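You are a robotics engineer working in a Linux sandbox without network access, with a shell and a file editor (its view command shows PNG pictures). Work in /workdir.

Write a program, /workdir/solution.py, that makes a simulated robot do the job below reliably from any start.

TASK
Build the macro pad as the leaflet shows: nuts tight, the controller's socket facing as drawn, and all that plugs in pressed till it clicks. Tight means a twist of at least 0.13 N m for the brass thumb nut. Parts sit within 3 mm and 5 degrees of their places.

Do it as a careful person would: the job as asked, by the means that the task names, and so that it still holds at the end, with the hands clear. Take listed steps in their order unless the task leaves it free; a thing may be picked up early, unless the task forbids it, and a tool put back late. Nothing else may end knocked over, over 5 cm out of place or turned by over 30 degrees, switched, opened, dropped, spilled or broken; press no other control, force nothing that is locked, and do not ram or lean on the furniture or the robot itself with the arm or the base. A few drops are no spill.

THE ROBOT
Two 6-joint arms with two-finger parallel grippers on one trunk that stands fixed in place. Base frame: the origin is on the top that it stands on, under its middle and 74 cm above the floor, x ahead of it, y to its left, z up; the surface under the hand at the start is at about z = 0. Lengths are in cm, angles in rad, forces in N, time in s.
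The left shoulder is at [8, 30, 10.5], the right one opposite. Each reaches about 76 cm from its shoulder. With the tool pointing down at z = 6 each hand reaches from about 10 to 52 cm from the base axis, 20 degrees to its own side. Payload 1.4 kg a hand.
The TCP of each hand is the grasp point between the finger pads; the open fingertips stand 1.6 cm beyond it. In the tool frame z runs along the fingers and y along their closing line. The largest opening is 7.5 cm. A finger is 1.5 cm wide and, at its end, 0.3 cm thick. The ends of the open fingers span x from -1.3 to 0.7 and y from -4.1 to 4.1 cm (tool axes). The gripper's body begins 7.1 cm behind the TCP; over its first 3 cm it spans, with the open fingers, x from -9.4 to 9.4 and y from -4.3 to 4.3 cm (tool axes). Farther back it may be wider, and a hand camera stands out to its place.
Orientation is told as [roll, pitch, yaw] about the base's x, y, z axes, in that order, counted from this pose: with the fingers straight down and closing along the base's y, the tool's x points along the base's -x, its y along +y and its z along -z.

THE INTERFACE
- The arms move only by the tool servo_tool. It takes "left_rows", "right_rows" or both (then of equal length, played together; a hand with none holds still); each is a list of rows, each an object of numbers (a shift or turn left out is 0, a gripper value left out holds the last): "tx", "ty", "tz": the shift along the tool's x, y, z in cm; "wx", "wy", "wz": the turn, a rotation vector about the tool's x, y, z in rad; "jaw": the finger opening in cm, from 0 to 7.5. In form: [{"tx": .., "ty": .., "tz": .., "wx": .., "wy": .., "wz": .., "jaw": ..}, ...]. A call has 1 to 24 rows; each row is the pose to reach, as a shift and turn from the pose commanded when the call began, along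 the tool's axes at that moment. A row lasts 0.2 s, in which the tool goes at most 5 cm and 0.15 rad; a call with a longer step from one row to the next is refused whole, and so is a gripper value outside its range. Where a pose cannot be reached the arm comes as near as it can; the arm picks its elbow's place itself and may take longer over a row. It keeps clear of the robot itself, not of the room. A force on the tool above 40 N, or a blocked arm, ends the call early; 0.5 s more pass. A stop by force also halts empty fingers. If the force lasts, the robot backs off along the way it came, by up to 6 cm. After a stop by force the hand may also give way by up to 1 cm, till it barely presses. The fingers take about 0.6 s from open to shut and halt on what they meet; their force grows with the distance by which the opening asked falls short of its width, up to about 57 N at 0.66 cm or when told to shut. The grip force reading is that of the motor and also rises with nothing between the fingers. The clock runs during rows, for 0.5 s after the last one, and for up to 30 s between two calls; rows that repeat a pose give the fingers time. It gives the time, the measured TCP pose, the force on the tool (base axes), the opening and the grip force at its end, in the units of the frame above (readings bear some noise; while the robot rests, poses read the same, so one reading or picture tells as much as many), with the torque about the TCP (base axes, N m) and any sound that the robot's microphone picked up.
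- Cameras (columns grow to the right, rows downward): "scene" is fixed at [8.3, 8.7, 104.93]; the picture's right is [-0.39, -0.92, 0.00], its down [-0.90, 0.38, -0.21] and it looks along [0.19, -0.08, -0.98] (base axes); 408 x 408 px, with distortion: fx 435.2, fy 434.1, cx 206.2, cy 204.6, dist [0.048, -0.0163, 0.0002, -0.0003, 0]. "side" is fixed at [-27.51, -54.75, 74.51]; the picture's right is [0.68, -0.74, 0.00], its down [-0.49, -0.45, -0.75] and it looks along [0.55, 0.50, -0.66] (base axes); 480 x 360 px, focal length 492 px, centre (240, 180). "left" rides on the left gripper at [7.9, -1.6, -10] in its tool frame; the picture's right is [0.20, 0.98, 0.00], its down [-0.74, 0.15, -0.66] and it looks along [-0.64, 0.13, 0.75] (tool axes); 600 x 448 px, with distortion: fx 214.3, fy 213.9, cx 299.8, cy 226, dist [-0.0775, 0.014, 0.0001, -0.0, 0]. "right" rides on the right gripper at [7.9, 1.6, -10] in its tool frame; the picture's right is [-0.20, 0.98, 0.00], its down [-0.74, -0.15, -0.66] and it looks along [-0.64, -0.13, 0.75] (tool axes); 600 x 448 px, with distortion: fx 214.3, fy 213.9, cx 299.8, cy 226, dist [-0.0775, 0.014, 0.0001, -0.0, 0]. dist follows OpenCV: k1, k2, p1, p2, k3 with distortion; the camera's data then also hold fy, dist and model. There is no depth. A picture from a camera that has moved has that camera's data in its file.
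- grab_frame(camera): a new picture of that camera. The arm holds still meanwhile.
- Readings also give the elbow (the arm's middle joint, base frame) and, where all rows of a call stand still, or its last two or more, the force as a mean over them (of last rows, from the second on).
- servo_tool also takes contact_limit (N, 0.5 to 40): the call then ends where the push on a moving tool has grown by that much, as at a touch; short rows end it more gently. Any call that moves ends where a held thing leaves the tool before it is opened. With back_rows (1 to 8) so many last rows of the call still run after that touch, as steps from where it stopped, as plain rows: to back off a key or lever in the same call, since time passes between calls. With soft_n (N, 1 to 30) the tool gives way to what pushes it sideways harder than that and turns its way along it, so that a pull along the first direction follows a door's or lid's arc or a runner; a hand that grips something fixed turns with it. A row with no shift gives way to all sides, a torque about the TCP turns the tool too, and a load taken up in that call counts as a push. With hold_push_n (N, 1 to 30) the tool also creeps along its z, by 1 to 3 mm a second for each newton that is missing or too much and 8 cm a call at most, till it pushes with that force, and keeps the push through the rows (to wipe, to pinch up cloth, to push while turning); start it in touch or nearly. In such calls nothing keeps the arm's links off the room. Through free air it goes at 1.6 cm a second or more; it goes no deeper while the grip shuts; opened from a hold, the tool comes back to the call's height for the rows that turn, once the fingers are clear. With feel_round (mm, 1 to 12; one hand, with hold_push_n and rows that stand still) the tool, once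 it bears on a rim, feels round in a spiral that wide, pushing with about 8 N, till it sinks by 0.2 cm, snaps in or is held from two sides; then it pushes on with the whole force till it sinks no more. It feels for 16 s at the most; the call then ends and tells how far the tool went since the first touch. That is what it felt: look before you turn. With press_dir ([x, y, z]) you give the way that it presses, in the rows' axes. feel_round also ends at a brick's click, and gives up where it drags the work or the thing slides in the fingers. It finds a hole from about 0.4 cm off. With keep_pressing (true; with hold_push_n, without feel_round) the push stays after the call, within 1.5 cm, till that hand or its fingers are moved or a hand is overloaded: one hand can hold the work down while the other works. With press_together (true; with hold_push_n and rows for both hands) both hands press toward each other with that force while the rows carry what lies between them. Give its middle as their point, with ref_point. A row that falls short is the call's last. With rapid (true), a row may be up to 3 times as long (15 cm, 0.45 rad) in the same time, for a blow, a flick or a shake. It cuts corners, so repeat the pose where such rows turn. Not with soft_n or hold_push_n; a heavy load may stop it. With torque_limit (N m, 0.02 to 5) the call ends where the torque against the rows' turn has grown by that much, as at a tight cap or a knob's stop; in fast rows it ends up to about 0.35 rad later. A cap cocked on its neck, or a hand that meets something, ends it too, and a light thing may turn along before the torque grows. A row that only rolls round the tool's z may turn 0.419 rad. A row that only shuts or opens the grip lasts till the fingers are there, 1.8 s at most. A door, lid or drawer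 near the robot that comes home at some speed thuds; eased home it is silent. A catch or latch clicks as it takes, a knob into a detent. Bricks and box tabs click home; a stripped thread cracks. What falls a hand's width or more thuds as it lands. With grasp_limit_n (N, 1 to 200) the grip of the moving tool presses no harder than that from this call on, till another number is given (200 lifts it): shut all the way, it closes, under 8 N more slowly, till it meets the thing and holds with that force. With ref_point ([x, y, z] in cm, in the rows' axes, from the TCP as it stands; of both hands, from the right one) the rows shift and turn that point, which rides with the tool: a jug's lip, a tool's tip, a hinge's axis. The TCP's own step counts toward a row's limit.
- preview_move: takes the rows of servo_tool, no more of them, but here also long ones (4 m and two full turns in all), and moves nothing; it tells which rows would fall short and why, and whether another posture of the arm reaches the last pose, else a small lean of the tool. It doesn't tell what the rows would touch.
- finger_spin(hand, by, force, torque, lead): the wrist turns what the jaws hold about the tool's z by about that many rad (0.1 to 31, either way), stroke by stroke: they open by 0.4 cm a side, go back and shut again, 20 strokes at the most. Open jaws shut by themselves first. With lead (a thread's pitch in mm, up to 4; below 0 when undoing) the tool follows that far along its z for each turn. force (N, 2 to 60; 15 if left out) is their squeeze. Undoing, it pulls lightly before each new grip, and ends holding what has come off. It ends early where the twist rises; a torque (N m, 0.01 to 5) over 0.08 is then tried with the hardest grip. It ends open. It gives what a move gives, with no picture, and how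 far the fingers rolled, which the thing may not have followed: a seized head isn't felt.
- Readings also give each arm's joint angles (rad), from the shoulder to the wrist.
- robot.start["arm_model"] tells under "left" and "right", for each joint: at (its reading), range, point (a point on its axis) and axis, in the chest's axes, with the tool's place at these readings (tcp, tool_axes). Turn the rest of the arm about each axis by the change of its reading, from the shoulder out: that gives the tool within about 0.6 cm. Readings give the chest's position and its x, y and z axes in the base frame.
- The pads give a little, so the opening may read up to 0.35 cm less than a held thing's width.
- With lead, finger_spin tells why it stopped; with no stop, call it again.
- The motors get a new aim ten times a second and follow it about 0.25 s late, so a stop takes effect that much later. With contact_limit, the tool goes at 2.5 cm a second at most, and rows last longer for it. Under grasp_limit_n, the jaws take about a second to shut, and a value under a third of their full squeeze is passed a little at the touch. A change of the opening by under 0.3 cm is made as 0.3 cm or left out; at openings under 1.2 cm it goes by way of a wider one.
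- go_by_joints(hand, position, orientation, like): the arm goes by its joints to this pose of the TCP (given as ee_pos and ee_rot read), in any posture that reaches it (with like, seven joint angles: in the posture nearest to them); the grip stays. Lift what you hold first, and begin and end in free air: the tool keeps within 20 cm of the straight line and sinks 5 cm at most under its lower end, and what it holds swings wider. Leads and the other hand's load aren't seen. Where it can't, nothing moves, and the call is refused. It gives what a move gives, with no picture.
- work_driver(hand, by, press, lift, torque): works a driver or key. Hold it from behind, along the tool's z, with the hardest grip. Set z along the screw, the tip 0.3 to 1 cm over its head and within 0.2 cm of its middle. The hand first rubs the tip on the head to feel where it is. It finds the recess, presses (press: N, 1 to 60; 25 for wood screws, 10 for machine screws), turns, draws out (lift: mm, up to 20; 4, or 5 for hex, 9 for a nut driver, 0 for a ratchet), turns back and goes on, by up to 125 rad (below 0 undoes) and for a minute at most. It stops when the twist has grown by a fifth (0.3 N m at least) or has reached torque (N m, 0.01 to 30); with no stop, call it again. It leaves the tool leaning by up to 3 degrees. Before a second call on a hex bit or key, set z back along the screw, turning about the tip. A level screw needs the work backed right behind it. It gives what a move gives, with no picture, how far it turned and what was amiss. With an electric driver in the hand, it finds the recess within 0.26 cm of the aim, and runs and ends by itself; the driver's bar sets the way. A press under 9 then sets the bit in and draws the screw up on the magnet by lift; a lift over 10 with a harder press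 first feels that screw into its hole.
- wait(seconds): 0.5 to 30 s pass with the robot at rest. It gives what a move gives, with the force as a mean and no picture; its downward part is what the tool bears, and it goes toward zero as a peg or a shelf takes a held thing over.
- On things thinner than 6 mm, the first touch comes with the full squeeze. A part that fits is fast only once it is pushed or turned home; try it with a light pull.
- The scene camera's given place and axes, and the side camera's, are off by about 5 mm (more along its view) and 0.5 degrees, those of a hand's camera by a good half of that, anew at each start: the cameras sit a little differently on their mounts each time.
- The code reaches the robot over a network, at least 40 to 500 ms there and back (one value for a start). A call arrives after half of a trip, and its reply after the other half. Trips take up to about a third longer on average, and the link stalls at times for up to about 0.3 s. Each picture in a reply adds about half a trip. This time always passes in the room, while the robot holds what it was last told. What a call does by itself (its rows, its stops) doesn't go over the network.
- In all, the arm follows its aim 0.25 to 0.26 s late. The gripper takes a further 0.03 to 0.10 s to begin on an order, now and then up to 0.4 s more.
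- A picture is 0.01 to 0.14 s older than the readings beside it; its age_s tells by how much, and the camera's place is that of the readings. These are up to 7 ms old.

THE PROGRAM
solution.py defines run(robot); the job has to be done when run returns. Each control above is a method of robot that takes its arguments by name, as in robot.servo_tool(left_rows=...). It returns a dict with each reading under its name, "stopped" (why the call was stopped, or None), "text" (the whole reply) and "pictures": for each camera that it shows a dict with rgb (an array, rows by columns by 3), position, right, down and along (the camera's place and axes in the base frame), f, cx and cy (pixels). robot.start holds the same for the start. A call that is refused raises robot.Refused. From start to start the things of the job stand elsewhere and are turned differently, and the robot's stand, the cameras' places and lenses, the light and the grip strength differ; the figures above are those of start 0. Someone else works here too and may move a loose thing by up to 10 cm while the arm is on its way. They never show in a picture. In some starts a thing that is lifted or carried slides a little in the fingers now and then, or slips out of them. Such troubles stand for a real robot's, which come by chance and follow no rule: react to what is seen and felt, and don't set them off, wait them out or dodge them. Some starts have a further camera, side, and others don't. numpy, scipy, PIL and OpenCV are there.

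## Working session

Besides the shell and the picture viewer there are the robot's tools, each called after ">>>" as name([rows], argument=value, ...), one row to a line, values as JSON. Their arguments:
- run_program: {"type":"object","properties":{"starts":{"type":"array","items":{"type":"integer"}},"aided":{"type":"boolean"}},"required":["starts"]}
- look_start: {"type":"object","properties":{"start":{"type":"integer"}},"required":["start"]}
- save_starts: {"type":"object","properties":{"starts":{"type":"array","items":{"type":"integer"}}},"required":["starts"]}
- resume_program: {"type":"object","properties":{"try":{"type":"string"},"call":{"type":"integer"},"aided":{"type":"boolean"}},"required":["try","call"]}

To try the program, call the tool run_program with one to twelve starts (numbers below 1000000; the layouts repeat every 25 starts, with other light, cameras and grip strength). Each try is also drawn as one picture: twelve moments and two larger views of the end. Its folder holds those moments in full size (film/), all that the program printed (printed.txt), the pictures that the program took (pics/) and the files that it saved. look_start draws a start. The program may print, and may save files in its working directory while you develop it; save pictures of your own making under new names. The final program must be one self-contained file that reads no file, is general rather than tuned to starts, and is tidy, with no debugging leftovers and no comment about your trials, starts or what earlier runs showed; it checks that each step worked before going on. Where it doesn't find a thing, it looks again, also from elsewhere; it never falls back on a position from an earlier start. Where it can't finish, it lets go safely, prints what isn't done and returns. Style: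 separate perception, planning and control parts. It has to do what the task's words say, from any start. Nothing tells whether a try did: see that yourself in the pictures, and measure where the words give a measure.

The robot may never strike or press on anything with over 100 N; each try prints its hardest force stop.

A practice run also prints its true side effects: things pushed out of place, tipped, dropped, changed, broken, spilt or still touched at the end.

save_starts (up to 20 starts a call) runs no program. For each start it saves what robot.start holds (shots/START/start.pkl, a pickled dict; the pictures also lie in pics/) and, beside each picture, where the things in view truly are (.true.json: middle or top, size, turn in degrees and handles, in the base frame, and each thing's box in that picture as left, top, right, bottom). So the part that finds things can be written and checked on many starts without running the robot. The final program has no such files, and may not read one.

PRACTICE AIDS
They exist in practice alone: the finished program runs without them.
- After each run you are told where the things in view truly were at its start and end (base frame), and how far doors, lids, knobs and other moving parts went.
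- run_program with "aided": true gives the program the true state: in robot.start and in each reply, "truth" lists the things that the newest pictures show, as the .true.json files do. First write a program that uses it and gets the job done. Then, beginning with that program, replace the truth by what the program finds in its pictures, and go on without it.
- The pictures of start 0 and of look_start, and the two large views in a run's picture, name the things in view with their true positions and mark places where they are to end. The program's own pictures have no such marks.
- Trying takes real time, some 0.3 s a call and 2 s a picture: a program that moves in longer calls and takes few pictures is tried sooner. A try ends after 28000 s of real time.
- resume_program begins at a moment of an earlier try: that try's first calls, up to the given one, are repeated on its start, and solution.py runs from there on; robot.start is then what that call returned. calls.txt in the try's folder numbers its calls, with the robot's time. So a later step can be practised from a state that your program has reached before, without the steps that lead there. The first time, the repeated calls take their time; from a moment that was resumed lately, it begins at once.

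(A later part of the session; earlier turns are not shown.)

```bash
cd /workdir && cat src/25_kit.py src/40_scene.py
```

```text
# ================================================================ the kit, as the leaflet draws it

# The pad's axes: u runs from the controller to the knob, the USB socket faces +v, z is up.
HALF_LENGTH, HALF_WIDTH = 10.0, 2.8
POST_U, POST_TOP, PAD_TOP = 8.8, 3.2, 3.8
STICK_TOP = 1.2
CONTROLLER_U, KNOB_U = -5.8, 5.4
KEY_U = {"red": -3.25, "yellow": -1.35, "green": 0.55, "blue": 2.45}

# Colours, as ranges of brightness, warmth and greenness (see tones).
SHADES = {
    "grey": ((-1.0, 0.45), (0.11, 0.24), (-0.05, 0.03)),
    "white": ((0.05, 1.2), (0.14, 0.33), (-0.04, 0.04)),
    "cork": ((-0.6, 0.4), (0.62, 0.95), (0.0, 0.11)),
    "orange": ((-0.6, 0.4), (1.0, 1.9), (-0.1, 0.14)),
    "paled": ((-0.5, 0.6), (0.4, 1.0), (-0.13, -0.05)),
    "board": ((-1.3, 0.4), (-0.3, 0.25), (0.17, 1.0)),
    "black": ((-3.0, -0.85), (-0.2, 0.35), (-0.12, 0.1)),
    "neutral": ((-3.0, 2.0), (0.12, 0.3), (-0.13, 0.04)),
    "glare": ((0.6, 2.0), (0.15, 1.2), (-0.05, 0.3)),
    "red": ((-1.3, 0.8), (0.55, 1.7), (-0.7, -0.15)),
    "yellow": ((-1.2, 0.9), (0.6, 1.7), (0.15, 0.6)),
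    "green": ((-1.4, 0.6), (-0.15, 0.25), (0.22, 0.8)),
    "blue": ((-1.4, 0.5), (-1.3, -0.25), (-0.16, 0.08)),
    "sheen": ((-1.4, 0.9), (-1.3, -0.17), (-0.16, 0.06)),
    "purple": ((-1.5, 0.3), (-0.2, 0.17), (-0.6, -0.13)),
}
NEUTRAL = np.array([0.0, 0.1, 0.0])      # between the table and what has no colour


def rim_samples(u, v, half_u, half_v, corner, inward=False):
    """Points (u, v) along a rounded rectangle, each with the direction that leads off the plate."""
    rows = []
    for quarter in range(4):
        angle = quarter * math.pi / 2
        out, along = np.array([math.cos(angle), math.sin(angle)]), np.array([-math.sin(angle), math.cos(angle)])
        deep, long = (half_u, half_v) if quarter % 2 == 0 else (half_v, half_u)
        straight = long - max(corner, 0.25)
        if straight > 0.1:
            rows += [np.r_[out * deep + along * t, out] for t in np.linspace(-straight, straight, int(5 * straight) + 2)]
        for turn in (0.39, 1.18) if corner > 0.2 else ():
            slant = out * math.cos(turn) + along * math.sin(turn)
            rows.append(np.r_[out * (deep - corner) + along * (long - corner) + slant * corner, slant])
    return (np.array(rows) + [u, v, 0, 0]) * ([1, 1, -1, -1] if inward else 1)


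def slab(half_u, half_v, *heights, u=0.0, v=0.0):
    return np.array([(u + a * half_u, v + b * half_v, z) for z in heights for a in (-1, 1) for b in (-1, 1)])


def disc(radius, *heights):
    return np.array([(radius * math.cos(a), radius * math.sin(a), z) for z in heights
                     for a in np.linspace(0, 2 * math.pi, 24, endpoint=False)])


class Plate:
    """A layer of the pad.  Its frame's origin is the middle of its top."""

    half_sizes = np.array([HALF_LENGTH, HALF_WIDTH])
    balls = np.array([(u, v, 0, 1.2) for u in np.linspace(-9, 9, 7) for v in (-1.8, 1.8)])

    def __init__(self, name, shades, thickness, windows=(), fittings=(), telltales=(), holed=True):
        self.name, self.thickness = name, thickness
        self.shades = shades                             # its own shade, then others that it shows
        self.windows = list(windows)                     # u, half length, half width
        self.fittings = list(fittings)                   # the same and a height, for things that stand on it
        self.telltales = np.array(telltales)             # points that have its shade only if it is turned end for end
        self.turns = 1 if len(telltales) else 2          # in how many ways it looks the same
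        self.rest = thickness                            # its frame's height on the table
        self.whole, self.toppled = self, []
        self.corners = slab(HALF_LENGTH + 0.1, HALF_WIDTH + 0.1, 0, -thickness)
        rims = [rim_samples(0, 0, HALF_LENGTH, HALF_WIDTH, 0.6)]
        rims += [rim_samples(u, 0, half_u, half_v, 0, True) for u, half_u, half_v in windows]
        rims += [rim_samples(u, 0, 0.3, 0.3, 0.3, True) for u in (-POST_U, POST_U) if holed]
        samples = np.vstack(rims)
        self.points, self.normals = (np.c_[samples[:, i:i + 2], np.zeros(len(samples))] for i in (0, 2))
        self.vague = 1.0 + (np.abs(np.abs(samples[:, 0]) - POST_U) + np.abs(samples[:, 1]) < 0.5)

    def outline(self, seen, rough):
        """Points on the rims; for each, the way off the plate in the picture, its flank's width and its vagueness."""
        pixels = seen(self.points)
        along = unit(seen(self.points + 0.02 * np.cross(UP, self.normals)) - pixels)
        across = np.c_[-along[:, 1], along[:, 0]]
        outward = ((seen(self.points + 0.02 * self.normals) - pixels) * across).sum(1) / 0.02
        across *= np.sign(outward)[:, None]
        flank = np.maximum(((seen(self.points - UP * self.thickness) - pixels) * across).sum(1), 0)
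        points = self.points - np.outer(flank > 0, UP) * self.thickness * (1.0 if rough else 0.5)
        return [values[np.abs(outward) > 2.5] for values in (points, across, flank, self.vague)]

    def covers(self, u, v):
        """Whether the plate's top is at these places."""
        inside = (np.abs(u) < HALF_LENGTH) & (np.abs(v) < HALF_WIDTH)
        for middle, half_u, half_v, *_ in self.windows + self.fittings:
            inside &= (np.abs(u - middle) > half_u) | (np.abs(v) > half_v)
        return inside

    def relief(self, local, margin):
        """How far above its frame's plane it reaches within a margin of these points."""
        return np.max([height * (np.abs(local[..., 0] - u) < half_u + margin) * (np.abs(local[..., 1]) < half_v + margin)
                       for u, half_u, half_v, height in self.fittings] + [0 * local[..., 0]], 0)


BASE = Plate("base", ("grey",), 0.89, fittings=[(u, 0.3, 0.3, POST_TOP - 0.89) for u in (-POST_U, POST_U)], holed=False)
CORK = Plate("cork sheet", ("cork",), 0.2)
BOARD = Plate("circuit board", ("board",), 0.16, fittings=[(CONTROLLER_U, 0.85, 1.6, 0.5), (KNOB_U, 0.6, 0.6, 2.0)],
              telltales=np.vstack([slab(0.15, 0.3, 0.6, u=KNOB_U + 0.2), slab(0.4, 1.45, 0.35, u=CONTROLLER_U)]))
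SPACER = Plate("spacer", ("white",), 0.2, [(0, 7.15, 2.0)])
SWITCH_PLATE = Plate("switch plate", ("white",), 0.3,
                     [(CONTROLLER_U, 1.0, 1.8), (KNOB_U, 0.75, 0.75)] + [(u, 0.7, 0.7) for u in KEY_U.values()],
                     telltales=np.vstack([slab(0.4, 1.25, 0, u=CONTROLLER_U), slab(0.05, 0.3, 0, u=-3.55)]))
TOP_FRAME = Plate("top frame", ("orange", "paled"), 0.3, [(0, 7.15, 2.0)])
LAYERS = (BASE, CORK, BOARD, SPACER, SWITCH_PLATE, TOP_FRAME)
LAYER_TOP = dict(zip(LAYERS, np.cumsum([plate.thickness for plate in LAYERS])))
HALF_TURN = flat_pose(yaw=math.pi)


class Part:
    """A small part.  Its frame's origin is the middle of its foot; its axes are the pad's once it is in place."""

    def __init__(self, name, shades, turns, body, trim=(), share=0.4, least=0.55, solids=(), topples=()):
        self.name, self.shades = name, shades      # its own shade, then others that it shows
        self.share = share                         # the least part of it that has its own shade
        self.least = least                         # the least score at which something counts as this part
        self.turns = turns                         # in how many ways it looks the same; 0 if it is round
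        self.corners = np.vstack(body)
        self.trim = trim                           # solids on the body that have another colour
        self.solids = solids                       # all of it from the foot up, each solid with its paint
        self.half_sizes, self.rest, self.top = self.corners[:, :2].max(0), 0.0, self.corners[:, 2].max()
        self.balls = np.array([(0, 0, 0.8, 1.0)])
        self.whole, self.lie = self, np.eye(4)
        self.toppled = [Toppled(self, angle) for angle in topples]

    def relief(self, local, margin):
        return self.top

    def outline(self, seen, rough):
        """The same as a plate's, along the part's silhouette."""
        pixels = seen(self.corners)
        loop = cv2.convexHull(pixels.astype(np.float32), returnPoints=False)[:, 0]
        loop = np.r_[loop, loop[0]]
        edges = np.diff(pixels[loop], axis=0)
        arc = np.r_[0, np.cumsum(np.linalg.norm(edges, axis=1))]
        places = (np.arange(40) + 0.5) * arc[-1] / 40
        points = np.stack([np.interp(places, arc, values) for values in self.corners[loop].T], 1)
        along = unit(edges)[np.clip(np.searchsorted(arc, places) - 1, 0, len(edges) - 1)]
        return points, np.c_[along[:, 1], -along[:, 0]], np.zeros(40), np.ones(40)


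class Toppled(Part):
    """A part that has fallen over about its v axis, taken as a thing of its own with a level frame."""

    def __init__(self, part, angle):
        def lie(tilt):
            corners = carry(pose(rotation([0, tilt, 0])), np.vstack([solid for solid, _ in part.solids]))
            return pose(rotation([0, tilt, 0]), [-(corners[:, 0].max() + corners[:, 0].min()) / 2, 0, -corners[:, 2].min()])

        super().__init__(part.name, part.shades, part.turns if angle == math.pi else 1,
                         [carry(lie(angle), solid) for solid, _ in part.solids], solids=part.solids)
        self.whole, self.lie = part, lie(angle)      # the part, and its pose in this frame
        self.roll = min(angle, 1.2)                  # how far a hand turns it back in one go
        self.righting = lie(angle - self.roll) @ inverse(self.lie)      # what that does to this frame


OWN, DARK, LIGHT = 1, 2, 3      # paints
NUT = Part("nut", ("yellow", "glare"), 0, [disc(0.87, 0.3, 1.23), disc(0.8, 1.3)], [disc(0.2, 1.3)], share=0.05)
KNOB = Part("knob", ("black", "neutral"), 0, [disc(1.0, 0, 1.48), disc(0.9, 1.58)], share=0.2, least=0.7)
CONTROLLER = Part("controller", ("blue", "sheen"), 1, [slab(0.9, 1.7, 0.64, 0.8)],
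                  [slab(0.42, 0.33, 0.8, 1.1, v=1.45)] + [slab(0.06, 0.8, 0.8, 1.2, u=u) for u in (-0.42, 0.42)]
                  + [slab(0.48, 0.06, 0.8, 1.2, v=v) for v in (-0.74, 0.74)], share=0.1, least=0.4)
DISPLAY_SOLIDS = [(slab(0.2, 0.55, 0, 0.57), DARK), (slab(0.74, 1.49, 0.57, 0.72), OWN), (slab(0.6, 1.27, 0.72, 0.98), DARK)]
DISPLAY = Part("display", ("purple", "neutral", "black"), 2, [solid for solid, _ in DISPLAY_SOLIDS[1:]], share=0.12, least=0.65,
               solids=DISPLAY_SOLIDS, topples=(0.785,))
SWITCH_BODY = np.vstack([slab(0.775, 0.775, 0.47, 0.57), slab(0.71, 0.71, 0.92), slab(0.59, 0.59, 1.12)])
SWITCH_STEM = disc(0.17, 1.12, 1.5)
SWITCHES = {colour: Part(colour + " switch", (colour,), 4, [SWITCH_BODY], [SWITCH_STEM], topples=(1.29, 1.68, 2.42),
                         solids=[(slab(0.66, 0.66, 0, 0.47), DARK), (SWITCH_BODY, OWN), (SWITCH_STEM, LIGHT)]) for colour in KEY_U}
CAP_BODY = np.vstack([slab(0.875, 0.875, 0), slab(0.835, 0.835, 0.5), slab(0.655, 0.655, 1.08)])
CAPS = {colour: Part(colour + " keycap", (colour,), 4, [CAP_BODY], [disc(0.38, 1.08)], topples=(1.88, math.pi),
                     solids=[(CAP_BODY, OWN), (disc(0.3, 1.08, 1.09), LIGHT)]) for colour in KEY_U}
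PARTS = (NUT, KNOB, CONTROLLER, DISPLAY, *SWITCHES.values(), *CAPS.values())


class Seat:
    """Where a small part goes."""

    def __init__(self, part, layer, u, height, rim, mouth):
        self.part, self.layer = part, layer      # the layer that carries it
        self.place = np.array([u, 0.0, height])
        self.rim = rim                           # how much higher the part stands if it misses the seat
        self.drop = rim - mouth                  # how far it sinks from there once it has found it


NUT_SEATS = [Seat(NUT, BASE, u, 2.05, 1.15, 0.53) for u in (-POST_U, POST_U)]
PLUG_SEATS = ([Seat(CONTROLLER, BOARD, CONTROLLER_U, 1.25, 0.5, 0.14), Seat(DISPLAY, BOARD, CONTROLLER_U, 2.05, 0.38, 0.16)]
              + [Seat(SWITCHES[colour], SWITCH_PLATE, u, 1.25, 0.5, 0.14) for colour, u in KEY_U.items()]
              + [Seat(CAPS[colour], SWITCH_PLATE, u, 2.42, 0.33, 0.13) for colour, u in KEY_U.items()]
              + [Seat(KNOB, BOARD, KNOB_U, 2.2, 1.05, 0.1)])


def turned_like(thing, frame, other):
    """Of the poses in which a thing looks as it does in the one given, the nearest to another."""
    gap = wrapped(yaw_of(other) - yaw_of(frame))
    return frame @ flat_pose(yaw=gap - wrapped(gap, 2 * math.pi / thing.turns) if thing.turns else gap)


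# ================================================================ perception: the whole table

ON_PAD = np.array([0.2, 0.2, 0.05, 0.003, 0.003, 0.01])      # how far the pad may be from where it was last seen


def table_end(views):
    """The y at which the table ends on the right, as far as the right hand has seen it."""
    grid = Grid(1.0, (0, 48), (-110, -28))
    rgb, worth = mosaic([view for view in views if view.body.side == "right"], grid, 0.0)
    seen = worth > 0.8
    share = (table_like(tones(rgb)) & seen).sum(0) / np.maximum(seen.sum(0), 8)
    bare = np.convolve(share, np.ones(3) / 3, "same") < 0.15
    return float(grid.y[0, np.nonzero(bare[:-1])[0].max(initial=0)] + 2)


def lies_at(frame, place):
    """Whether a plate seen at this pose lies flat at that place."""
    gap = twist_of(inverse(place) @ frame)
    return norm(gap[:2]) < 0.4 and gap[2] < 0.3 and norm(gap[3:]) < 0.04


class Scene:
    """All that the views have told about the table."""

    def __init__(self, bodies):
        self.atlas = Atlas(bodies)
        self.views = []              # those that tell where the table is bare
        self.marks = {}              # plate: Landmark, for the plates that lie open to view
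        self.finds = []              # what looks like loose small parts
        self.last_seen = {}          # thing: pose, for things that are lost
        self.unsteady = set()        # parts that may have toppled
        self.refuted = collections.defaultdict(list)      # plate: poses at which a close look did not show it
        self.top = None              # the pad's highest layer so far
        self.pad_in_top = None       # the pad's frame, whose origin is the middle of its foot, in that layer's
        self.table_end = -40.0       # y of the table's right edge; other furniture stands beyond it
        self.kit_end = 40.0          # y beyond which things belong to another job
        self.leaflets = np.array([(47.0, y) for y in range(-100, 60, 2)])      # points along the leaflets' feet

    @property
    def pad(self):
        return levelled(self.marks[self.top].frame @ self.pad_in_top, 0)

    def in_kit(self, x, y, slack=0.0):
        return (x > -3) & (x < 62) & (y > self.table_end) & (y < self.kit_end + slack)

    def calibrate(self, views):
        """Finds the arms' errors and the plates in the views of a first survey."""
        self.views, self.atlas.views = list(views), list(views)
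        for body in self.atlas.bodies:
            body.mount = shifted(*camera_shift([view for view in views if view.body is body])) @ body.mount
        for view in views:
            view.update()
            view.mask_robot()
        self.atlas.settle_ties(tie_points(views))
        self.table_end = table_end(views)
        for _ in range(2):
            for plate in (TOP_FRAME, SWITCH_PLATE, BOARD, SPACER, CORK, BASE):
                if plate not in self.marks or not self.marks[plate].sightings:
                    self.marks.pop(plate, None)
                    self.find_plate(plate, views)
                if plate is TOP_FRAME and plate in self.marks:
                    self.kit_end = self.marks[plate].frame[1, 3] + 14
            for plate, mark in self.marks.items():
                sightings = [Sighting(view, plate, mark.frame, 0.3) for view in best_views(views, mark.frame, 12)]
                mark.sightings = [sighting for sighting in sightings if sighting.good]
            self.atlas.settle(4)
        self.take_stock(views)

    def take_stock(self, views):
        """Finds the small parts and the leaflets in the views of a whole survey."""
        self.views, self.finds = list(views), []
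        grid = Grid(1.0, (43, 64), (self.table_end + 2, 50))
        points = grid.points(0.3)
        blocked = (~self.vacant(points) & (self.heights(points, 1.0) == 0)).astype(np.uint8)
        blocked = cv2.morphologyEx(blocked, cv2.MORPH_CLOSE, np.ones((3, 3)))
        blocked = cv2.morphologyEx(blocked, cv2.MORPH_OPEN, np.ones((9, 15)))
        blocked[-1] = 1
        self.leaflets = np.c_[grid.x[blocked.argmax(0), 0] - 1.0, grid.y[0]]
        self.find_parts(PARTS, views)

    def find_plate(self, plate, views, slack=0.0):
        known = [(other, mark.frame) for other, mark in self.marks.items()]
        frame = find_plate(views, plate, lambda x, y: self.in_kit(x, y, slack) & (x < 54), known, self.refuted[plate],
                           plate in self.last_seen)
        if frame is not None:
            self.note(plate, turned_like(plate, frame, self.last_seen[plate]) if plate in self.last_seen else frame)

    def find_parts(self, parts, views, near=None):
        def allowed(x, y):
            printed = x > np.interp(y, *self.leaflets.T[::-1]) + 4      # on a leaflet
            return ~printed & (self.in_kit(x, y) if near is None else self.in_kit(x, y, 10) & (np.hypot(x - near[0, 3], y - near[1, 3]) < 14))

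        for view in views:
            self.mask_pad(view)
        shades = sorted({part.shades[0] for part in parts} | ({"black"} if DISPLAY in parts else set()))
        fresh = find_parts(views, shades, allowed, [part for part in parts if part.toppled and part in self.unsteady])
        self.finds = fresh + [old for old in self.finds if all(distance(old.frame, new.frame) > 1.4 for new in fresh)]

    def search(self, thing, views, near):
        """Looks for a lost thing in these views, near a place or everywhere."""
        if thing in LAYERS:
            self.find_plate(thing, views, 10.0)
        else:
            self.find_parts((thing,), views, near)

    def note(self, plate, frame):
        """Takes a plate as a landmark from now on."""
        heights = (plate.thickness,) if plate is BASE else (plate.thickness, STICK_TOP + plate.thickness)
        self.marks[plate] = Landmark(frame, (LAYER_TOP[plate],) if plate is self.top else heights)
        self.atlas.landmarks.append(self.marks[plate])

    def note_top(self, plate, frame, pad):
        """Takes a plate as the pad's highest layer."""
        self.marks.pop(self.top, None)
        self.top, self.pad_in_top = plate, inverse(levelled(frame, LAYER_TOP[plate])) @ pad
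        self.note(plate, frame)

    def note_laid(self, plate, frame, pad, view):
        """Takes a plate as the pad's highest layer if the view shows it at this pose; False if it does not."""
        sighting = Sighting(view, plate, frame, 0.3)
        if not sighting.good or not lies_at(sighting.frame, frame):
            return False
        seen = levelled(sighting.frame, frame[2, 3])
        self.note_top(plate, seen, blend(pad, seen @ inverse(frame) @ pad, 0.5))
        return True

    def expect(self, thing, frame):
        """Notes that a thing has been put at this pose; one that may topple has to be looked at again."""
        self.last_seen[thing.whole] = frame
        if thing in LAYERS:
            self.note(thing, frame)
        elif not thing.whole.toppled:
            self.finds.append(Find(thing, 1.0, frame))

    def lose(self, thing, frame):
        """Forgets that a thing is at this pose."""
        self.last_seen[thing.whole] = frame
        self.marks.pop(thing, None)
        self.finds = [find for find in self.finds if find.part.whole is not thing.whole or distance(find.frame, frame) > 1.4]

    def finds_of(self, part):
        """What looks like a part, upright or toppled, the likeliest first."""
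        return sorted((find for find in self.finds if find.part.whole is part), key=lambda find: -find.score)

    def sure_finds(self, part):
        """The likeliest of those, as many as the kit has of the part."""
        return self.finds_of(part)[:2 if part is NUT else 1]

    def whereabouts(self, thing):
        """A thing's pose; None if it is not known."""
        if thing in LAYERS:
            return self.marks[thing].frame if thing in self.marks else None
        return next((find.frame for find in self.finds_of(thing)), None)

    def hindrance(self, thing):
        """What has to be moved before a thing can be taken: a plate that lies on it, or its own toppled form; or None."""
        if thing in LAYERS:
            return self.lying_on(thing)
        form = self.finds_of(thing)[0].part
        return None if form is thing else form

    def confirm(self, thing, frame, view):
        """A thing's pose as a close view shows it; None if it is not where it was thought to be."""
        if thing in LAYERS:
            sighting = Sighting(view, thing, frame, 0.3)
            if sighting.good and (thing.turns > 1 or facing([view], thing, sighting.frame) > -0.15):
                return sighting.frame
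            self.refuted[thing].append(frame)
            self.lose(thing, frame)
            return None
        self.lose(thing, frame)
        self.unsteady |= {thing} & {DISPLAY}
        self.find_parts((thing.whole,), [view], frame)
        upright = thing in PARTS
        near = [turned_like(thing, find.frame, frame) for find in self.finds_of(thing.whole) if (find.part in PARTS) == upright]
        weights = np.repeat([1, 4 if upright else 2], 3)
        return next((seen for seen in near if norm(twist_of(inverse(frame) @ seen) * weights) < 1.0), None)

    def add(self, view):
        """Takes in a new view."""
        self.views.append(view)
        self.atlas.views.append(view)
        for plate, mark in self.marks.items():
            if best_views([view], mark.frame, 1):
                sighting = Sighting(view, plate, mark.frame, 0.2)
                if sighting.good:
                    mark.sightings.append(sighting)
        self.atlas.settle(1)
        for old in self.atlas.views[-20:-1]:
            old.forget()
        for old in self.atlas.views[:-20]:
            old.retire()

    def pad_in(self, view):
        """The pad's frame as a view shows it, and whether it shows that well; None if the pad is not where it was."""
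        frame = self.marks[self.top].frame
        fit = Fit([view], self.top, frame, ON_PAD, (6, 4, 3, 2, 2))
        if fit.refuted:
            self.lose(self.top, frame)
            return None, False
        if fit.good and norm(twist_of(inverse(frame) @ fit.frame) * [1, 1, 0, 0, 0, 8]) > 0.3:
            self.note(self.top, fit.frame)
        return levelled(fit.frame, fit.frame[2, 3]) @ self.pad_in_top, fit.good

    def mask_pad(self, view):
        if self.top in self.marks:
            view.mask_solid(carry(self.pad, np.vstack([slab(HALF_LENGTH + 0.2, HALF_WIDTH + 0.2, 0, LAYER_TOP[self.top]),
                                                       slab(POST_U + 1, 1.5, PAD_TOP)])))

    def things(self):
        """Each thing whose pose is known, with that pose."""
        return ([(plate, mark.frame) for plate, mark in self.marks.items()]
                + [(find.part, find.frame) for part in PARTS for find in self.sure_finds(part)])

    def heights(self, points, margin, but=()):
        """How high the known things, but for these, reach within a margin of these points."""
        tops = np.zeros(points.shape[:-1])
        for thing, frame in self.things():
            if thing not in but:
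                inside, above = over(thing, frame, points, margin)
                if inside.any():
                    tops = np.maximum(tops, inside * (self._pad_heights(points, margin) if thing is self.top else
                                                      points[..., 2] - above + thing.relief(carry(inverse(frame), points), margin)))
        return tops

    def _pad_heights(self, points, margin):
        local = carry(inverse(self.pad), points)
        tops = [LAYER_TOP[plate] + plate.relief(local, margin) for plate in LAYERS[:LAYERS.index(self.top) + 1]]
        return np.max(tops + [PAD_TOP * (np.abs(local[..., 1]) < 1.8 + margin) * (self.top is TOP_FRAME)], 0)

    def lying_on(self, plate):
        """The loose plate that lies on this one, if there is any."""
        points = carry(self.marks[plate].frame, [(u, v, 0) for u in np.linspace(-9.8, 9.8, 21) for v in (-2.6, 0, 2.6)])
        for other, mark in self.marks.items():
            inside, above = over(other, mark.frame, points, 0.0)
            if other not in (plate, self.top) and inside.any() and np.median(above[inside]) < 0:
                return other
        return None

    def vacant(self, points):
        """Whether some view sees bare table through each of these points."""
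        return np.any([view.ground_at(points) == BARE for view in self.views], 0)

    def occupied(self, points, thing, frame):
        """Whether some view sees something through each of these points that is not this thing."""
        seen = np.zeros(points.shape[:-1], bool)
        levels = np.linspace(0, frame[2, 3] + thing.relief(np.zeros(3), 20.0), 4)
        for view in self.views:
            eye = view.camera[:3, 3]
            own = [over(thing, frame, eye + (points - eye) * (level - eye[2]) / (points[..., 2:] - eye[2]), 0.3)[0] for level in levels]
            seen |= (view.ground_at(points) == TAKEN) & ~np.any(own, 0)
        return seen
```

```bash
cd /workdir && cat src/55_grasps.py
```

```text
# ================================================================ planning: grasps

HARDEST = 200.0
PLATE_GRIP = 15.0
PLATE_BITE = 0.5          # how far the fingertips reach past the middle of a plate's edge, if the table lets them
STEEP = 0.45              # the most that a hand rolls to take a plate that leans on something
NUT_OPENING = 3.2
ALONG, ACROSS = (0.0, math.pi), (math.pi / 2, -math.pi / 2)      # the hand's yaws at which its fingers close along v, along u
PITCHES = (0.0, -0.2, 0.2, -0.4, 0.4, -0.55, 0.55, -0.7, 0.7)
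ROLLS = (-0.2, 0.2, -0.3, 0.3, -0.38, 0.38)

# For fitting a part: how high over its foot the fingertips end, and the hand's yaws that leave the fingers room on the pad.
FITTING = {NUT: (0.4, ()), KNOB: (0.5, ALONG), CONTROLLER: (0.8, ACROSS), DISPLAY: (0.42, ALONG),
           **{part: (0.84, ALONG) for part in SWITCHES.values()}, **{part: (0.35, ALONG) for part in CAPS.values()}}


class Grasp:
    """A way to hold a thing."""

    def __init__(self, tips, yaw, pitch, width, gap, cost, force=HARDEST, fitting=True, touching=False, first=None, play=0.0, roll=0.0):
        sideways = flat_pose(*tips, yaw) @ pose(rotation([roll, 0, 0]))
        self.hand = sideways @ tool_pose([0, 0, 0], 0, pitch) @ shifted(z=-FINGERTIP)      # in the thing's frame
        self.yaw, self.cost, self.force = yaw, cost + 3 * abs(pitch) + 5 * abs(roll), force
        self.width, self.opening = width, width + gap
        self.play = play              # how much narrower the thing gets if it turns between the fingers
        self.fitting = fitting        # whether the thing can be built in as it is held
        self.touching = touching      # whether the fingertips are set on something before they shut
        self.first = first or self    # a wider grasp that first squares the thing up between the fingers
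        self.way = self.hand[:3, 2] / self.hand[2, 2]      # along which the hand comes and goes, for each cm of height
        self.righting = None          # how a toppled thing is turned before it is put down

    @property
    def slanting(self):
        return norm(self.way[:2]) > 0.1

    def put(self, place):
        """The pose in which the thing is put down at a place."""
        return place if self.righting is None else place @ self.righting

    def over(self, frame, height=0.0):
        """The hand's pose at a thing with this pose, or on its way there."""
        return frame @ shifted(*height * self.way) @ self.hand

    def descent(self, frame):
        return [self.first.over(frame, height) for height in (2.6, 1.4, 0)]

    def sweep(self):
        """Points in the hand's frame that the fingers' ends take up as they come down open and shut, and the gripper's heel."""
        across = (self.width / 2 + 0.35, self.opening / 2 + 0.1, self.opening / 2 + 0.45)
        along = ((-0.6, 1.4), (0, 1.4), (0.65, 1.4), (-1.2, 0.7), (0.7, 0.7), (-2.4, -0.7), (-0.8, -0.7), (0.7, -0.7), (-3.3, -1.8))
        heel = [(-9.5, y, -5.4) for y in (-4.3, -1.4, 1.4, 4.3)]
        return np.array([(x, side * y, z) for x, z in along for y in across for side in (-1, 1)] + heel)


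def fingertips(opening):
    return np.vstack([finger_corners(opening, side)[:4] for side in (-1, 1)])


def plate_grasps(plate, frame, floor):
    """Ways to take a plate: by its long edges, and the circuit board also by its encoder.

    The floor tells how high what lies under the plate is at some points.
    """
    grasps, heavy, lean = [], plate is BASE, math.asin(frame[2, 1])
    for yaw, pitch, u, roll in itertools.product(ALONG, PITCHES, (0, -1, 1) if heavy else (0, -1.6, 1.6, -3.2, 3.2, -4.8, 4.8),
                                                 (0, -lean) if 0.1 < abs(lean) < STEEP and not heavy else (0,)):
        tips = (PLATE_BITE + HALF_WIDTH * abs(math.sin(roll))) * tool_pose([0, 0, 0], yaw, pitch)[:3, 2]
        grasps.append(Grasp(tips, yaw, pitch, 2 * HALF_WIDTH * math.cos(roll) - 0.05, 1.25, (1.0 if heavy else 0.3) * abs(u) + 8 * abs(roll),
                            HARDEST if heavy else PLATE_GRIP))
        grasps[-1].hand, grasps[-1].way = pose(rotation([roll, 0, 0]), [u, 0, -plate.thickness / 2]) @ grasps[-1].hand, UP
    tips = np.array([[carry(frame @ grasp.hand, fingertips(opening)) for opening in (grasp.opening, grasp.width)] for grasp in grasps])
    for grasp, (opened, shut) in zip(grasps, (tips[..., 2] - floor(tips)).min(-1)):
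        rise = max(-opened, -shut, 0)
        grasp.hand = shifted(z=rise / frame[2, 2]) @ grasp.hand
        grasp.touching = opened + rise < 0.15
        grasp.cost += (2 if grasp.touching else 9) * rise + 4 * (rise > PLATE_BITE + 0.05)
    if plate is BOARD and abs(lean) < STEEP:
        grasps += [Grasp([KNOB_U, 0, 0.17 + 0.4 * abs(pitch)], yaw, pitch, 1.15, 1.2, 0.8)
                   for yaw in ALONG + ACROSS for pitch in (0, -0.2, 0.2, -0.4)]
    return grasps


def toppled_grasps(form):
    """Ways to take a toppled part.  To right it, the hand leans one way as it takes it and the other way as it puts it down."""
    body = next(carry(form.lie, solid) for solid, paint in form.solids if paint == OWN)
    middle, (length, width) = (body.min(0) + body.max(0)) / 2, 2 * form.half_sizes - 0.12
    sides = [(yaw, [middle[0], 0], width, 0.0) for yaw in ALONG] + [(yaw, [0, 0], length, 0.6) for yaw in ACROSS if form.whole is not DISPLAY]
    grasps = [Grasp([*spot, 0.3 + 0.55 * abs(pitch)], yaw, pitch, span, 1.1, 2 * play, fitting=False, play=play)
              for yaw, spot, span, play in sides for pitch in PITCHES]
    for yaw, extra in itertools.product(ALONG, (0, 0.12, -0.12, 0.25, -0.25)):
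        lean = form.roll / 2 + extra
        tips = middle - 0.2 * np.array([math.sin(lean), 0, math.cos(lean)])
        tips[2] = max(tips[2], 0.15 + 0.6 * math.sin(lean))
        grasps.append(Grasp(tips, yaw, lean * math.cos(yaw), width, 1.1, 6 * abs(extra) - 3 * lean, fitting=False))
        grasps[-1].righting = form.righting
    return grasps


@functools.cache
def part_grasps(part, cramped):
    """Ways to take a small part: upright ones with which it can be fitted, and any with which it can be moved.

    In a cramped place the hand may also lean sideways.
    """
    if part not in PARTS:
        return toppled_grasps(part)
    grasps, tips = [], [0, 0, FITTING[part][0]]
    for yaw in ALONG + ACROSS if part.turns else np.arange(-11, 13) * math.pi / 12:
        width = 2 * part.half_sizes[0 if yaw in ACROSS else 1] - 0.12
        tippy = part is DISPLAY and yaw in ACROSS      # it stands on a narrow plug, and a push from the side topples it
        if part is CONTROLLER and yaw in ACROSS:       # by the header on its board
            grasps.append(Grasp(tips, yaw, 0, 0.89, 0.5, 0, touching=True, first=Grasp([0, 0, 0.35], yaw, 0, width, 1.0, 0, PLATE_GRIP)))
        elif part is not CONTROLLER and not tippy:
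            flange = 0.09 * (part in SWITCHES.values())      # a switch is held above it
            grasps.append(Grasp(tips, yaw, 0, width - flange, 1.0 + flange, 0))
        sides = [(yaw, width - 0.07, 4.0, 0) if tippy else (yaw, width, 0.3 * width, 0)]
        if part.turns == 4:                            # or askew, even by two corners
            sides += [(yaw + skew, share * width, 1.0 + abs(skew), (share - 1) * width)
                      for skew, share in ((0.35, 1.25), (-0.35, 1.25), (math.pi / 4, 1.38))]
        grasps += [Grasp([0, 0, 0.3 + 0.55 * abs(pitch)], turn, pitch, span, 1.1, cost, fitting=False, play=play)
                   for turn, span, cost, play in sides for pitch in PITCHES]
        for pitch, roll in itertools.product((0, 0.2, 0.4, 0.55), ROLLS if cramped and not tippy else ()):
            height = 0.15 + 0.55 * pitch + 1.7 * abs(roll)
            if height + abs(roll) < part.top - 0.05:
                grasps.append(Grasp([0, 0, height], yaw, pitch, width + 0.1, 1.0, 1.0, fitting=False, play=0.1, roll=roll))
    return grasps


# ================================================================ planning: moves

CRAMPED = 11.0      # from an arm's foot, within which a hand may have to lean out to take something

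Move = collections.namedtuple("Move", "cost body grasp thing frame target")
Shove = collections.namedtuple("Shove", "cost body hands drag")


def any_landing(body, grasp):
    return [(0.0, None)]


def upright_landing(body, grasp):
    return [(0.0, None)] * (grasp.righting is not None)


def anywhere(place):
    return True


class Planner:
    """Chooses the arm, the grasp and the place for each move.

    Where a thing may go is given as its landings: a function of an arm's body and a grasp that lists (cost, pose).
    """

    def __init__(self, room, bodies, permits):
        self.room, self.scene, self.bodies = room, room.scene, bodies
        self.permits = permits      # asks the robot whether it lets a hand get to a move's grasp
        self.tried = []             # poses in which a hand has gone for something
        self.barred = []            # arms' bodies, each with a pose that its hand has no way to
        self.shunned = []           # poses in which a hand could not put something down

    def foot_distance(self, frame):
        return min(norm(frame[:2, 3] - body.chain.foot) for body in self.bodies)

    def others(self):
        """For each arm's body, the balls of the other arm as it waits."""
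        postures = {body: body.posture(self.room.parking(body), 0) for body in self.bodies}
        return {body: np.vstack([other.arm_balls(postures[other]), other.hand_balls(postures[other])])
                for body, other in zip(self.bodies, self.bodies[::-1])}

    def strain(self, body, hand, opening, load=NO_LOAD, way=UP):
        """The cost of working with the hand in this pose and of coming there; infinite where that can't be done."""
        gap, higher = self.room.clearance(body, hand, opening, load, self.others[body]), shifted(*3.5 * way) @ hand
        if gap > 0:
            gap = min(gap, self.room.clearance(body, higher, opening, load, self.others[body]))
        if gap <= 0:
            return math.inf
        slack = min(body.slack(body.posture(place, 0)).min() for place in (hand, higher))
        return 1.5 * max(1.5 - gap, 0) + 4 * max(0.2 - slack, 0) if slack > 0.04 else math.inf

    def obstruction(self, thing, frame, grasps):
        """For each grasp on a thing at this pose, the cost of what is or may be in the fingers' way."""
        points = np.array([carry(frame @ grasp.hand, grasp.sweep()) for grasp in grasps])
        struck = np.maximum(points[..., 2], 0) < self.scene.heights(points, 0.15, (thing,))
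        unsure = (points[..., 2] < 1.8) & ~self.scene.vacant(points)
        strange = unsure & (points[..., 2] < STICK_TOP + 0.1) & self.scene.occupied(points, thing, frame)
        return 0.05 * unsure.sum(1) + 0.35 * strange.sum(1) + 3.0 * struck.any(1) + 0.5 * struck.sum(1)

    def repetition(self, hand):
        """The cost of going for something as a hand has before: with the fingers at the same spots, or in the same pose."""
        near = [old for old in self.tried if distance(hand, old) < 0.8 and abs(hand[:3, 1] @ old[:3, 1]) > 0.9]
        return sum(0.8 + 0.8 * (norm(turn_vector(inverse(hand) @ old)) < 0.15) for old in near)

    def moves(self, thing, frame, landings):
        """All the ways to take a thing at this pose to one of its landings."""
        def floor(points):
            tops = self.scene.heights(points, 0.1, (thing,) + PARTS)
            return tops * (tops < points[..., 2] + PLATE_BITE + 0.3)

        cramped = self.foot_distance(frame) < CRAMPED
        for grasp in plate_grasps(thing, frame, floor) if thing in LAYERS else part_grasps(thing, cramped):
            for body in self.bodies:
                if body.posture(frame @ grasp.hand) is not None:
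                    cost, target = min(landings(body, grasp), key=lambda landing: landing[0], default=(math.inf, None))
                    if cost < math.inf:
                        cost += grasp.cost + self.strain(body, frame @ grasp.first.hand, grasp.first.opening, way=frame[:3, :3] @ grasp.way)
                    if cost < math.inf:
                        yield Move(cost, body, grasp, thing, frame, target)

    def allowed(self, move):
        """Whether a move's grasp is not barred; close to the robot, the robot is asked."""
        hand = move.grasp.over(move.frame)
        if any(body is move.body and norm(twist_of(inverse(old) @ hand) * [1, 1, 1, 8, 8, 8]) < 0.7 for body, old in self.barred):
            return False
        if min(self.foot_distance(hand), norm(hand[:2, 3])) < 17 and not self.permits(move):
            self.barred.append((move.body, hand))
            return False
        return True

    def ranked(self, thing, frame, landings, each=1):
        """The safest of those moves that are allowed, so many for each arm at most, the very safest first."""
        moves, best = list(self.moves(thing, frame, landings)), []
        if moves:
            costs = self.obstruction(thing, frame, [move.grasp.first for move in moves])
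            costs += [self.repetition(frame @ move.grasp.hand) for move in moves]
            moves = sorted((move._replace(cost=move.cost + cost) for move, cost in zip(moves, costs)), key=lambda move: move.cost)
        for move in moves:
            if best and (each == 1 or move.cost > best[0].cost + 2.5):
                break
            if sum(other.body is move.body for other in best) < each and self.allowed(move):
                best.append(move)
        return best

    def viewpoints(self, body, lens, opening, thing, held, hand):
        """Poses near one over the pad from which the camera sees the pad past the plate in the hand, the best first."""
        plate, pad, load = self.scene.top, self.scene.pad, carry_balls(held, thing.balls)
        points = carry(self.scene.marks[plate].frame, plate.points)
        sides = ((plate.normals[:, 1] > 0.9, 25), (plate.normals[:, 1] < -0.9, 25), (np.abs(plate.normals[:, 0]) > 0.9, 8))
        free = cv2.erode(beside_gripper(lens, body, opening, carry(held, thing.corners)), np.ones((17, 17)), borderValue=0)
        back, options = pad[:3, 0] * np.sign(pad[:3, 0] @ hand[:3, 0]), []
        for along, across in itertools.product((2.5, 5.0, 0.0), (6.5, -6.5, 8.0, -8.0, 5.0, -5.0)):
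            spot = raised(body, shifted(*along * back + across * pad[:3, 1]) @ hand, 7.5)
            gap, camera = self.room.clearance(body, spot, opening, load, self.others[body]), spot @ body.camera_in_hand()
            if gap > 0 and carry(spot, load[:, :3])[:, 2].min() > PAD_TOP + 0.8:
                shown = sample(free, lens.project(carry(inverse(camera), points)), cv2.INTER_NEAREST, cv2.BORDER_CONSTANT)
                worth = shown * np.minimum(level_sharpness(lens, camera, points) / 10, 1) ** 2
                options.append((sum(min(worth[side].sum() / enough, 1) for side, enough in sides)
                                + 0.3 * min(gap, 1.5) - 0.03 * distance(spot, hand), spot))
        return [spot for _, spot in sorted(options, key=lambda option: -option[0])]

    def stack_landings(self, plate, pad):
        """A plate's poses on the stack, in the pad's frame."""
        def landings(body, grasp):
            for turn in (np.eye(4), HALF_TURN)[:plate.turns]:
                target = shifted(z=LAYER_TOP[plate]) @ turn
                hand = pad @ target @ grasp.hand
                cost = self.strain(body, shifted(z=0.7) @ hand, grasp.opening)
                if cost < math.inf:
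                    points = carry(shifted(z=0.4) @ hand, grasp.sweep())
                    yield cost + 3.0 * (points[:, 2] < self.scene.heights(points, 0.15, (plate, self.scene.top, BASE))).any(), target
        return landings

    def stroke(self, body, seat, pad):
        """The least and the greatest yaw between which a hand can turn a nut."""
        place = carry(pad, seat.place + [0, 0, 0.5 + FINGERTIP])
        away = place[:2] - body.chain.foot
        yaws = math.atan2(away[1], away[0]) + np.arange(-1.95, 2.0, 0.15)
        easy = [self.strain(body, tool_pose(place, yaw), NUT_OPENING) < 1.4 for yaw in yaws]
        runs = [[yaw for yaw, _ in run] for good, run in itertools.groupby(zip(yaws, easy), lambda pair: pair[1]) if good]
        run = max(runs, key=len, default=[0.0])
        spare = max(run[-1] - run[0] - 2.9, 0) / 2
        return run[0] + spare, run[-1] - spare

    def approaches(self, body, seat, pad):
        """The yaws on the pad at which a hand can serve a seat, each with its cost."""
        if seat.part is NUT:
            low, high = self.stroke(body, seat, pad)
            return [(4 / (high - low) - 1.3, high - yaw_of(pad))] if high - low > 1.4 else []
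        tips = seat.place + [0, 0, FITTING[seat.part][0] + FINGERTIP]
        costs = [(self.strain(body, pad @ tool_pose(tips, yaw), 3.5), yaw) for yaw in FITTING[seat.part][1]]
        return [(cost + 0.3 * (yaw != 0), yaw) for cost, yaw in costs if cost < math.inf]

    def seat_landings(self, seat, pad):
        """A small part's poses in its seat, in the pad's frame."""
        approaches, turns = {body: self.approaches(body, seat, pad) for body in self.bodies}, seat.part.turns

        def landings(body, grasp):
            return [(cost, flat_pose(*seat.place, yaw - grasp.yaw)) for cost, yaw in approaches[body]
                    if grasp.fitting and (turns == 0 or abs(wrapped(yaw - grasp.yaw, 2 * math.pi / turns)) < 0.1)]
        return landings

    def crowds(self, pad):
        """Whether a pad that stands here is where a hand has to lean out to take a part from beside its arm's foot."""
        offsets = [(frame, frame[:2, 3] - body.chain.foot) for thing, frame in self.scene.things() if thing in PARTS for body in self.bodies]
        return any(over(BASE, pad, frame[:3, 3] + np.r_[9 * unit(away), 0], 7.5)[0] for frame, away in offsets if norm(away) < CRAMPED - 1.2)

    def hardship(self, pad, enough=math.inf):
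        """The cost of the worst of the work on a pad that stands here, or of the first that costs enough."""
        worst = 2.0 * (self.crowds(pad) or min(body.foot_gap(carry(pad, BASE.points)).min() for body in self.bodies) < 5.5)
        for seat in NUT_SEATS + [PLUG_SEATS[i] for i in (0, 2, 5, -1)]:
            if worst < enough:
                costs = [cost for body in self.bodies for cost, _ in self.approaches(body, seat, pad)]
                worst = max(worst, min(costs, default=math.inf))
        return worst

    def pad_on(self, base):
        """The pad's frame on a base at this pose, turned the way that is less work."""
        def work(pad):
            jobs = [(plate, self.stack_landings(plate, pad)) for plate in (BOARD, SWITCH_PLATE)]
            jobs.append((CONTROLLER, self.seat_landings(PLUG_SEATS[0], pad)))
            known = [(thing, self.scene.whereabouts(thing), landings) for thing, landings in jobs]
            return self.hardship(pad) + sum(min([move.cost for move in self.moves(*job)] + [4.0 if job[0] in LAYERS else 1.5])
                                            for job in known if job[1] is not None)
        return min((levelled(base, 0), levelled(base, 0) @ HALF_TURN), key=work)

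    def free_places(self, thing, frame, margin):
        """Poses on the table with bare table all round, the handiest first."""
        grid = Grid(1.0, (0, 48), (self.scene.table_end, self.scene.kit_end))
        points = grid.points(0.7)
        free = self.scene.vacant(points) | over(thing, frame, points, 1.0)[0] & (frame[2, 3] < thing.rest + 0.3)
        free = (free & (self.scene.heights(points, 0.5, (thing,) if thing in LAYERS else ()) == 0)).astype(np.uint8)
        reach = np.min([np.abs(np.linalg.norm(points[..., :2] - body.chain.foot, axis=-1) - 28) for body in self.bodies], 0)
        costs = 0.05 * np.maximum(reach - 5, 0) + 0.04 * np.linalg.norm(points[..., :2] - frame[:2, 3], axis=-1)
        costs += 0.15 * np.maximum(18 - np.hypot(grid.x, grid.y), 0) + 0.1 * np.maximum(self.scene.table_end + 12 - grid.y, 0)
        window, places = Grid(1.0, (-13, 14), (-13, 14)).points(0), []
        for turn in np.arange(-11, 13) * math.pi / 12 if thing in LAYERS else np.arange(-5, 7) * math.pi / 6:
            yaw = yaw_of(frame) + turn
            footprint = over(thing, flat_pose(yaw=yaw), window, margin)[0].astype(np.uint8)
            cells = np.argwhere(cv2.erode(free, footprint, borderValue=0))
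            places += [(costs[i, j] + 0.1 * abs(turn), i, j, yaw) for i, j in cells if thing in LAYERS or i % 2 == j % 2 == 0]
        return [flat_pose(grid.x[i, j], grid.y[i, j], thing.rest, yaw) for _, i, j, yaw in sorted(places)]

    def shelves(self, thing):
        """A plate's poses on top of the loose plates that are needed after it."""
        later = LAYERS[LAYERS.index(thing) + 1:] if thing in LAYERS[1:] else ()
        return [mark.frame @ shifted(z=thing.thickness) @ turn for plate, mark in self.scene.marks.items() for turn in (np.eye(4), HALF_TURN)
                if plate in later and not plate.fittings and tilt_of(mark.frame) < 0.03 and self.scene.lying_on(plate) is None]

    def onto_table(self, holds, useful):
        """The first of these moves of a thing that can end on a free place of the table that is useful; None if none can."""
        thing, frame = holds[0].thing, holds[0].frame
        roomy, tight = (self.free_places(thing, frame, margin) for margin in ((1.6, 1.0) if thing in LAYERS else (2.6, 1.8)))
        useless = np.full((1, 4, 4), math.inf)
        for most, places in ((1.0, roomy), (1.0, tight), (1.0, self.shelves(thing)), (2.2, roomy + tight)):
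            for place in places:
                if (np.abs(useless - place) < [0.2, 0.2, 0.2, 1.5]).all((1, 2)).any():
                    continue
                for move in holds:
                    hand, load = move.grasp.put(place) @ move.grasp.hand, carry_balls(inverse(move.grasp.hand), thing.balls)
                    if all(distance(hand, old) > 5 for old in self.shunned) and self.strain(move.body, hand, move.grasp.opening, load) < most:
                        if useful(place):
                            return move._replace(target=move.grasp.put(place))
                        useless = np.vstack([useless, [place]])
                        break
        return None

    def aside(self, thing, frame, useful, landings=any_landing):
        """A move that puts a thing on a free place of the table that is useful; None if there is none."""
        holds = self.ranked(thing, frame, landings, 2)
        return self.onto_table(holds, useful) if holds else None

    def leads_to(self, thing, landings):
        """Tells of a place whether a thing can be taken from there straight to one of its landings."""
        return lambda place: any(move.cost < 1.5 for move in self.moves(thing, place, landings))

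    def inward(self, thing, frame):
        """A move that brings a thing nearer to where both hands reach; None if there is none."""
        return self.aside(thing, frame, lambda place: abs(place[1, 3]) < abs(frame[1, 3]) - 4 and 18 < place[0, 3] < 36)

    def next_move(self, thing, frame, landings):
        """The next move on a thing's way to one of its landings, and whether it is the last."""
        moves = self.ranked(thing, frame, landings)
        if moves and moves[0].cost < 3.2:
            return moves[0], True
        relay = self.aside(thing, frame, self.leads_to(thing, landings))
        if moves and (relay is None or relay.cost + 1.5 > moves[0].cost):
            return moves[0], True
        return relay or self.inward(thing, frame), False

    def clearing(self, thing, frame):
        """A move that gets a plate out of the way, or a toppled part nearer to standing upright; None if there is none."""
        if thing not in LAYERS:
            return self.aside(thing, frame, anywhere, upright_landing) or self.aside(thing, frame, self.leads_to(thing, upright_landing))
        handy = self.scene.top and self.aside(thing, frame, self.leads_to(thing, self.stack_landings(thing, self.scene.pad)))
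        return handy or self.aside(thing, frame, anywhere)

    def shove(self, plate, frame, bodies):
        """How shut fingers free a plate that leans on something or lies hard by it; None if none of these arms can do that.

        They push its upper edge off what it leans on, are set on it and drag it away.
        """
        def crossing(side):
            away = -side * unit(frame[:3, 1] * [1, 1, 0])
            line = carry(frame, [0, side * HALF_WIDTH, 0]) + np.outer(np.arange(-7, 20) / 4, away)
            return line, self.scene.heights(line, 1.2, (plate,) + PARTS), away

        line, tops, away = max(map(crossing, (-1, 1)), key=lambda way: way[0][0, 2] + way[1][:7].max())
        end = 11 + np.argmin(tops[11:])
        low, edge = tops[:end + 1].max() + 0.3, frame[2, 3] + HALF_WIDTH * abs(frame[2, 1])
        spots = [(*line[0, :2], low), (*line[end, :2], low)] if edge > low + 0.3 else [(*line[end, :2], edge + 0.5)]
        drag, shoves = away * (5.4 if plate in (SPACER, TOP_FRAME) else 2.0), []
        for body, yaw, pitch in itertools.product(bodies, ALONG, PITCHES):
            hands = [tool_pose(spot, yaw_of(frame) + yaw, pitch) @ shifted(z=-FINGERTIP) for spot in spots]
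            cost = max(self.strain(body, hand, 0.0) for hand in (hands[0], shifted(*drag - UP * spots[-1][2]) @ hands[-1]))
            shoves.append(Shove(cost + 3 * abs(pitch) + self.repetition(hands[0]), body, hands, drag))
        return min((shove for shove in shoves if shove.cost < math.inf), key=lambda shove: shove.cost, default=None)

    def outward(self, part, frame):
        """A move that takes a small part away from an arm's foot; None if there is none."""
        return self.aside(part, frame, lambda place: self.foot_distance(place) > CRAMPED + 6)

    def resiting(self, base):
        """A move that brings the base to where the hands can work better; None if it had best stay."""
        def hardship(place):
            return min(self.hardship(levelled(place, 0) @ turn) for turn in (np.eye(4), HALF_TURN))

        here = hardship(base) if tilt_of(base) < 0.035 and base[2, 3] < BASE.rest + 0.3 else math.inf
        if here < 1.5:
            return None
        move = self.aside(BASE, base, lambda place: self.hardship(levelled(place, 0), 0.8) < 0.8)
        return move if move or here < math.inf else self.aside(BASE, base, lambda place: hardship(place) < math.inf)


class SeatSearch:
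    """Where a seat may be, given the places at which the part has not sunk into it."""

    def __init__(self, middle):
        span = np.arange(-0.6, 0.61, 0.03)
        self.places = np.stack(np.meshgrid(span, span), -1) + middle
        square = span ** 2 + span[:, None] ** 2
        self.chance = sum(np.exp(-square / (2 * spread ** 2)) / spread ** 2 for spread in (0.08, 0.18))

    def missed(self, place):
        self.chance *= 1 - 0.85 * np.exp(-(np.linalg.norm(self.places - place, axis=-1) / 0.1) ** 4)

    def best(self):
        return self.places.reshape(-1, 2)[cv2.GaussianBlur(self.chance, (0, 0), 2.5).argmax()]
```

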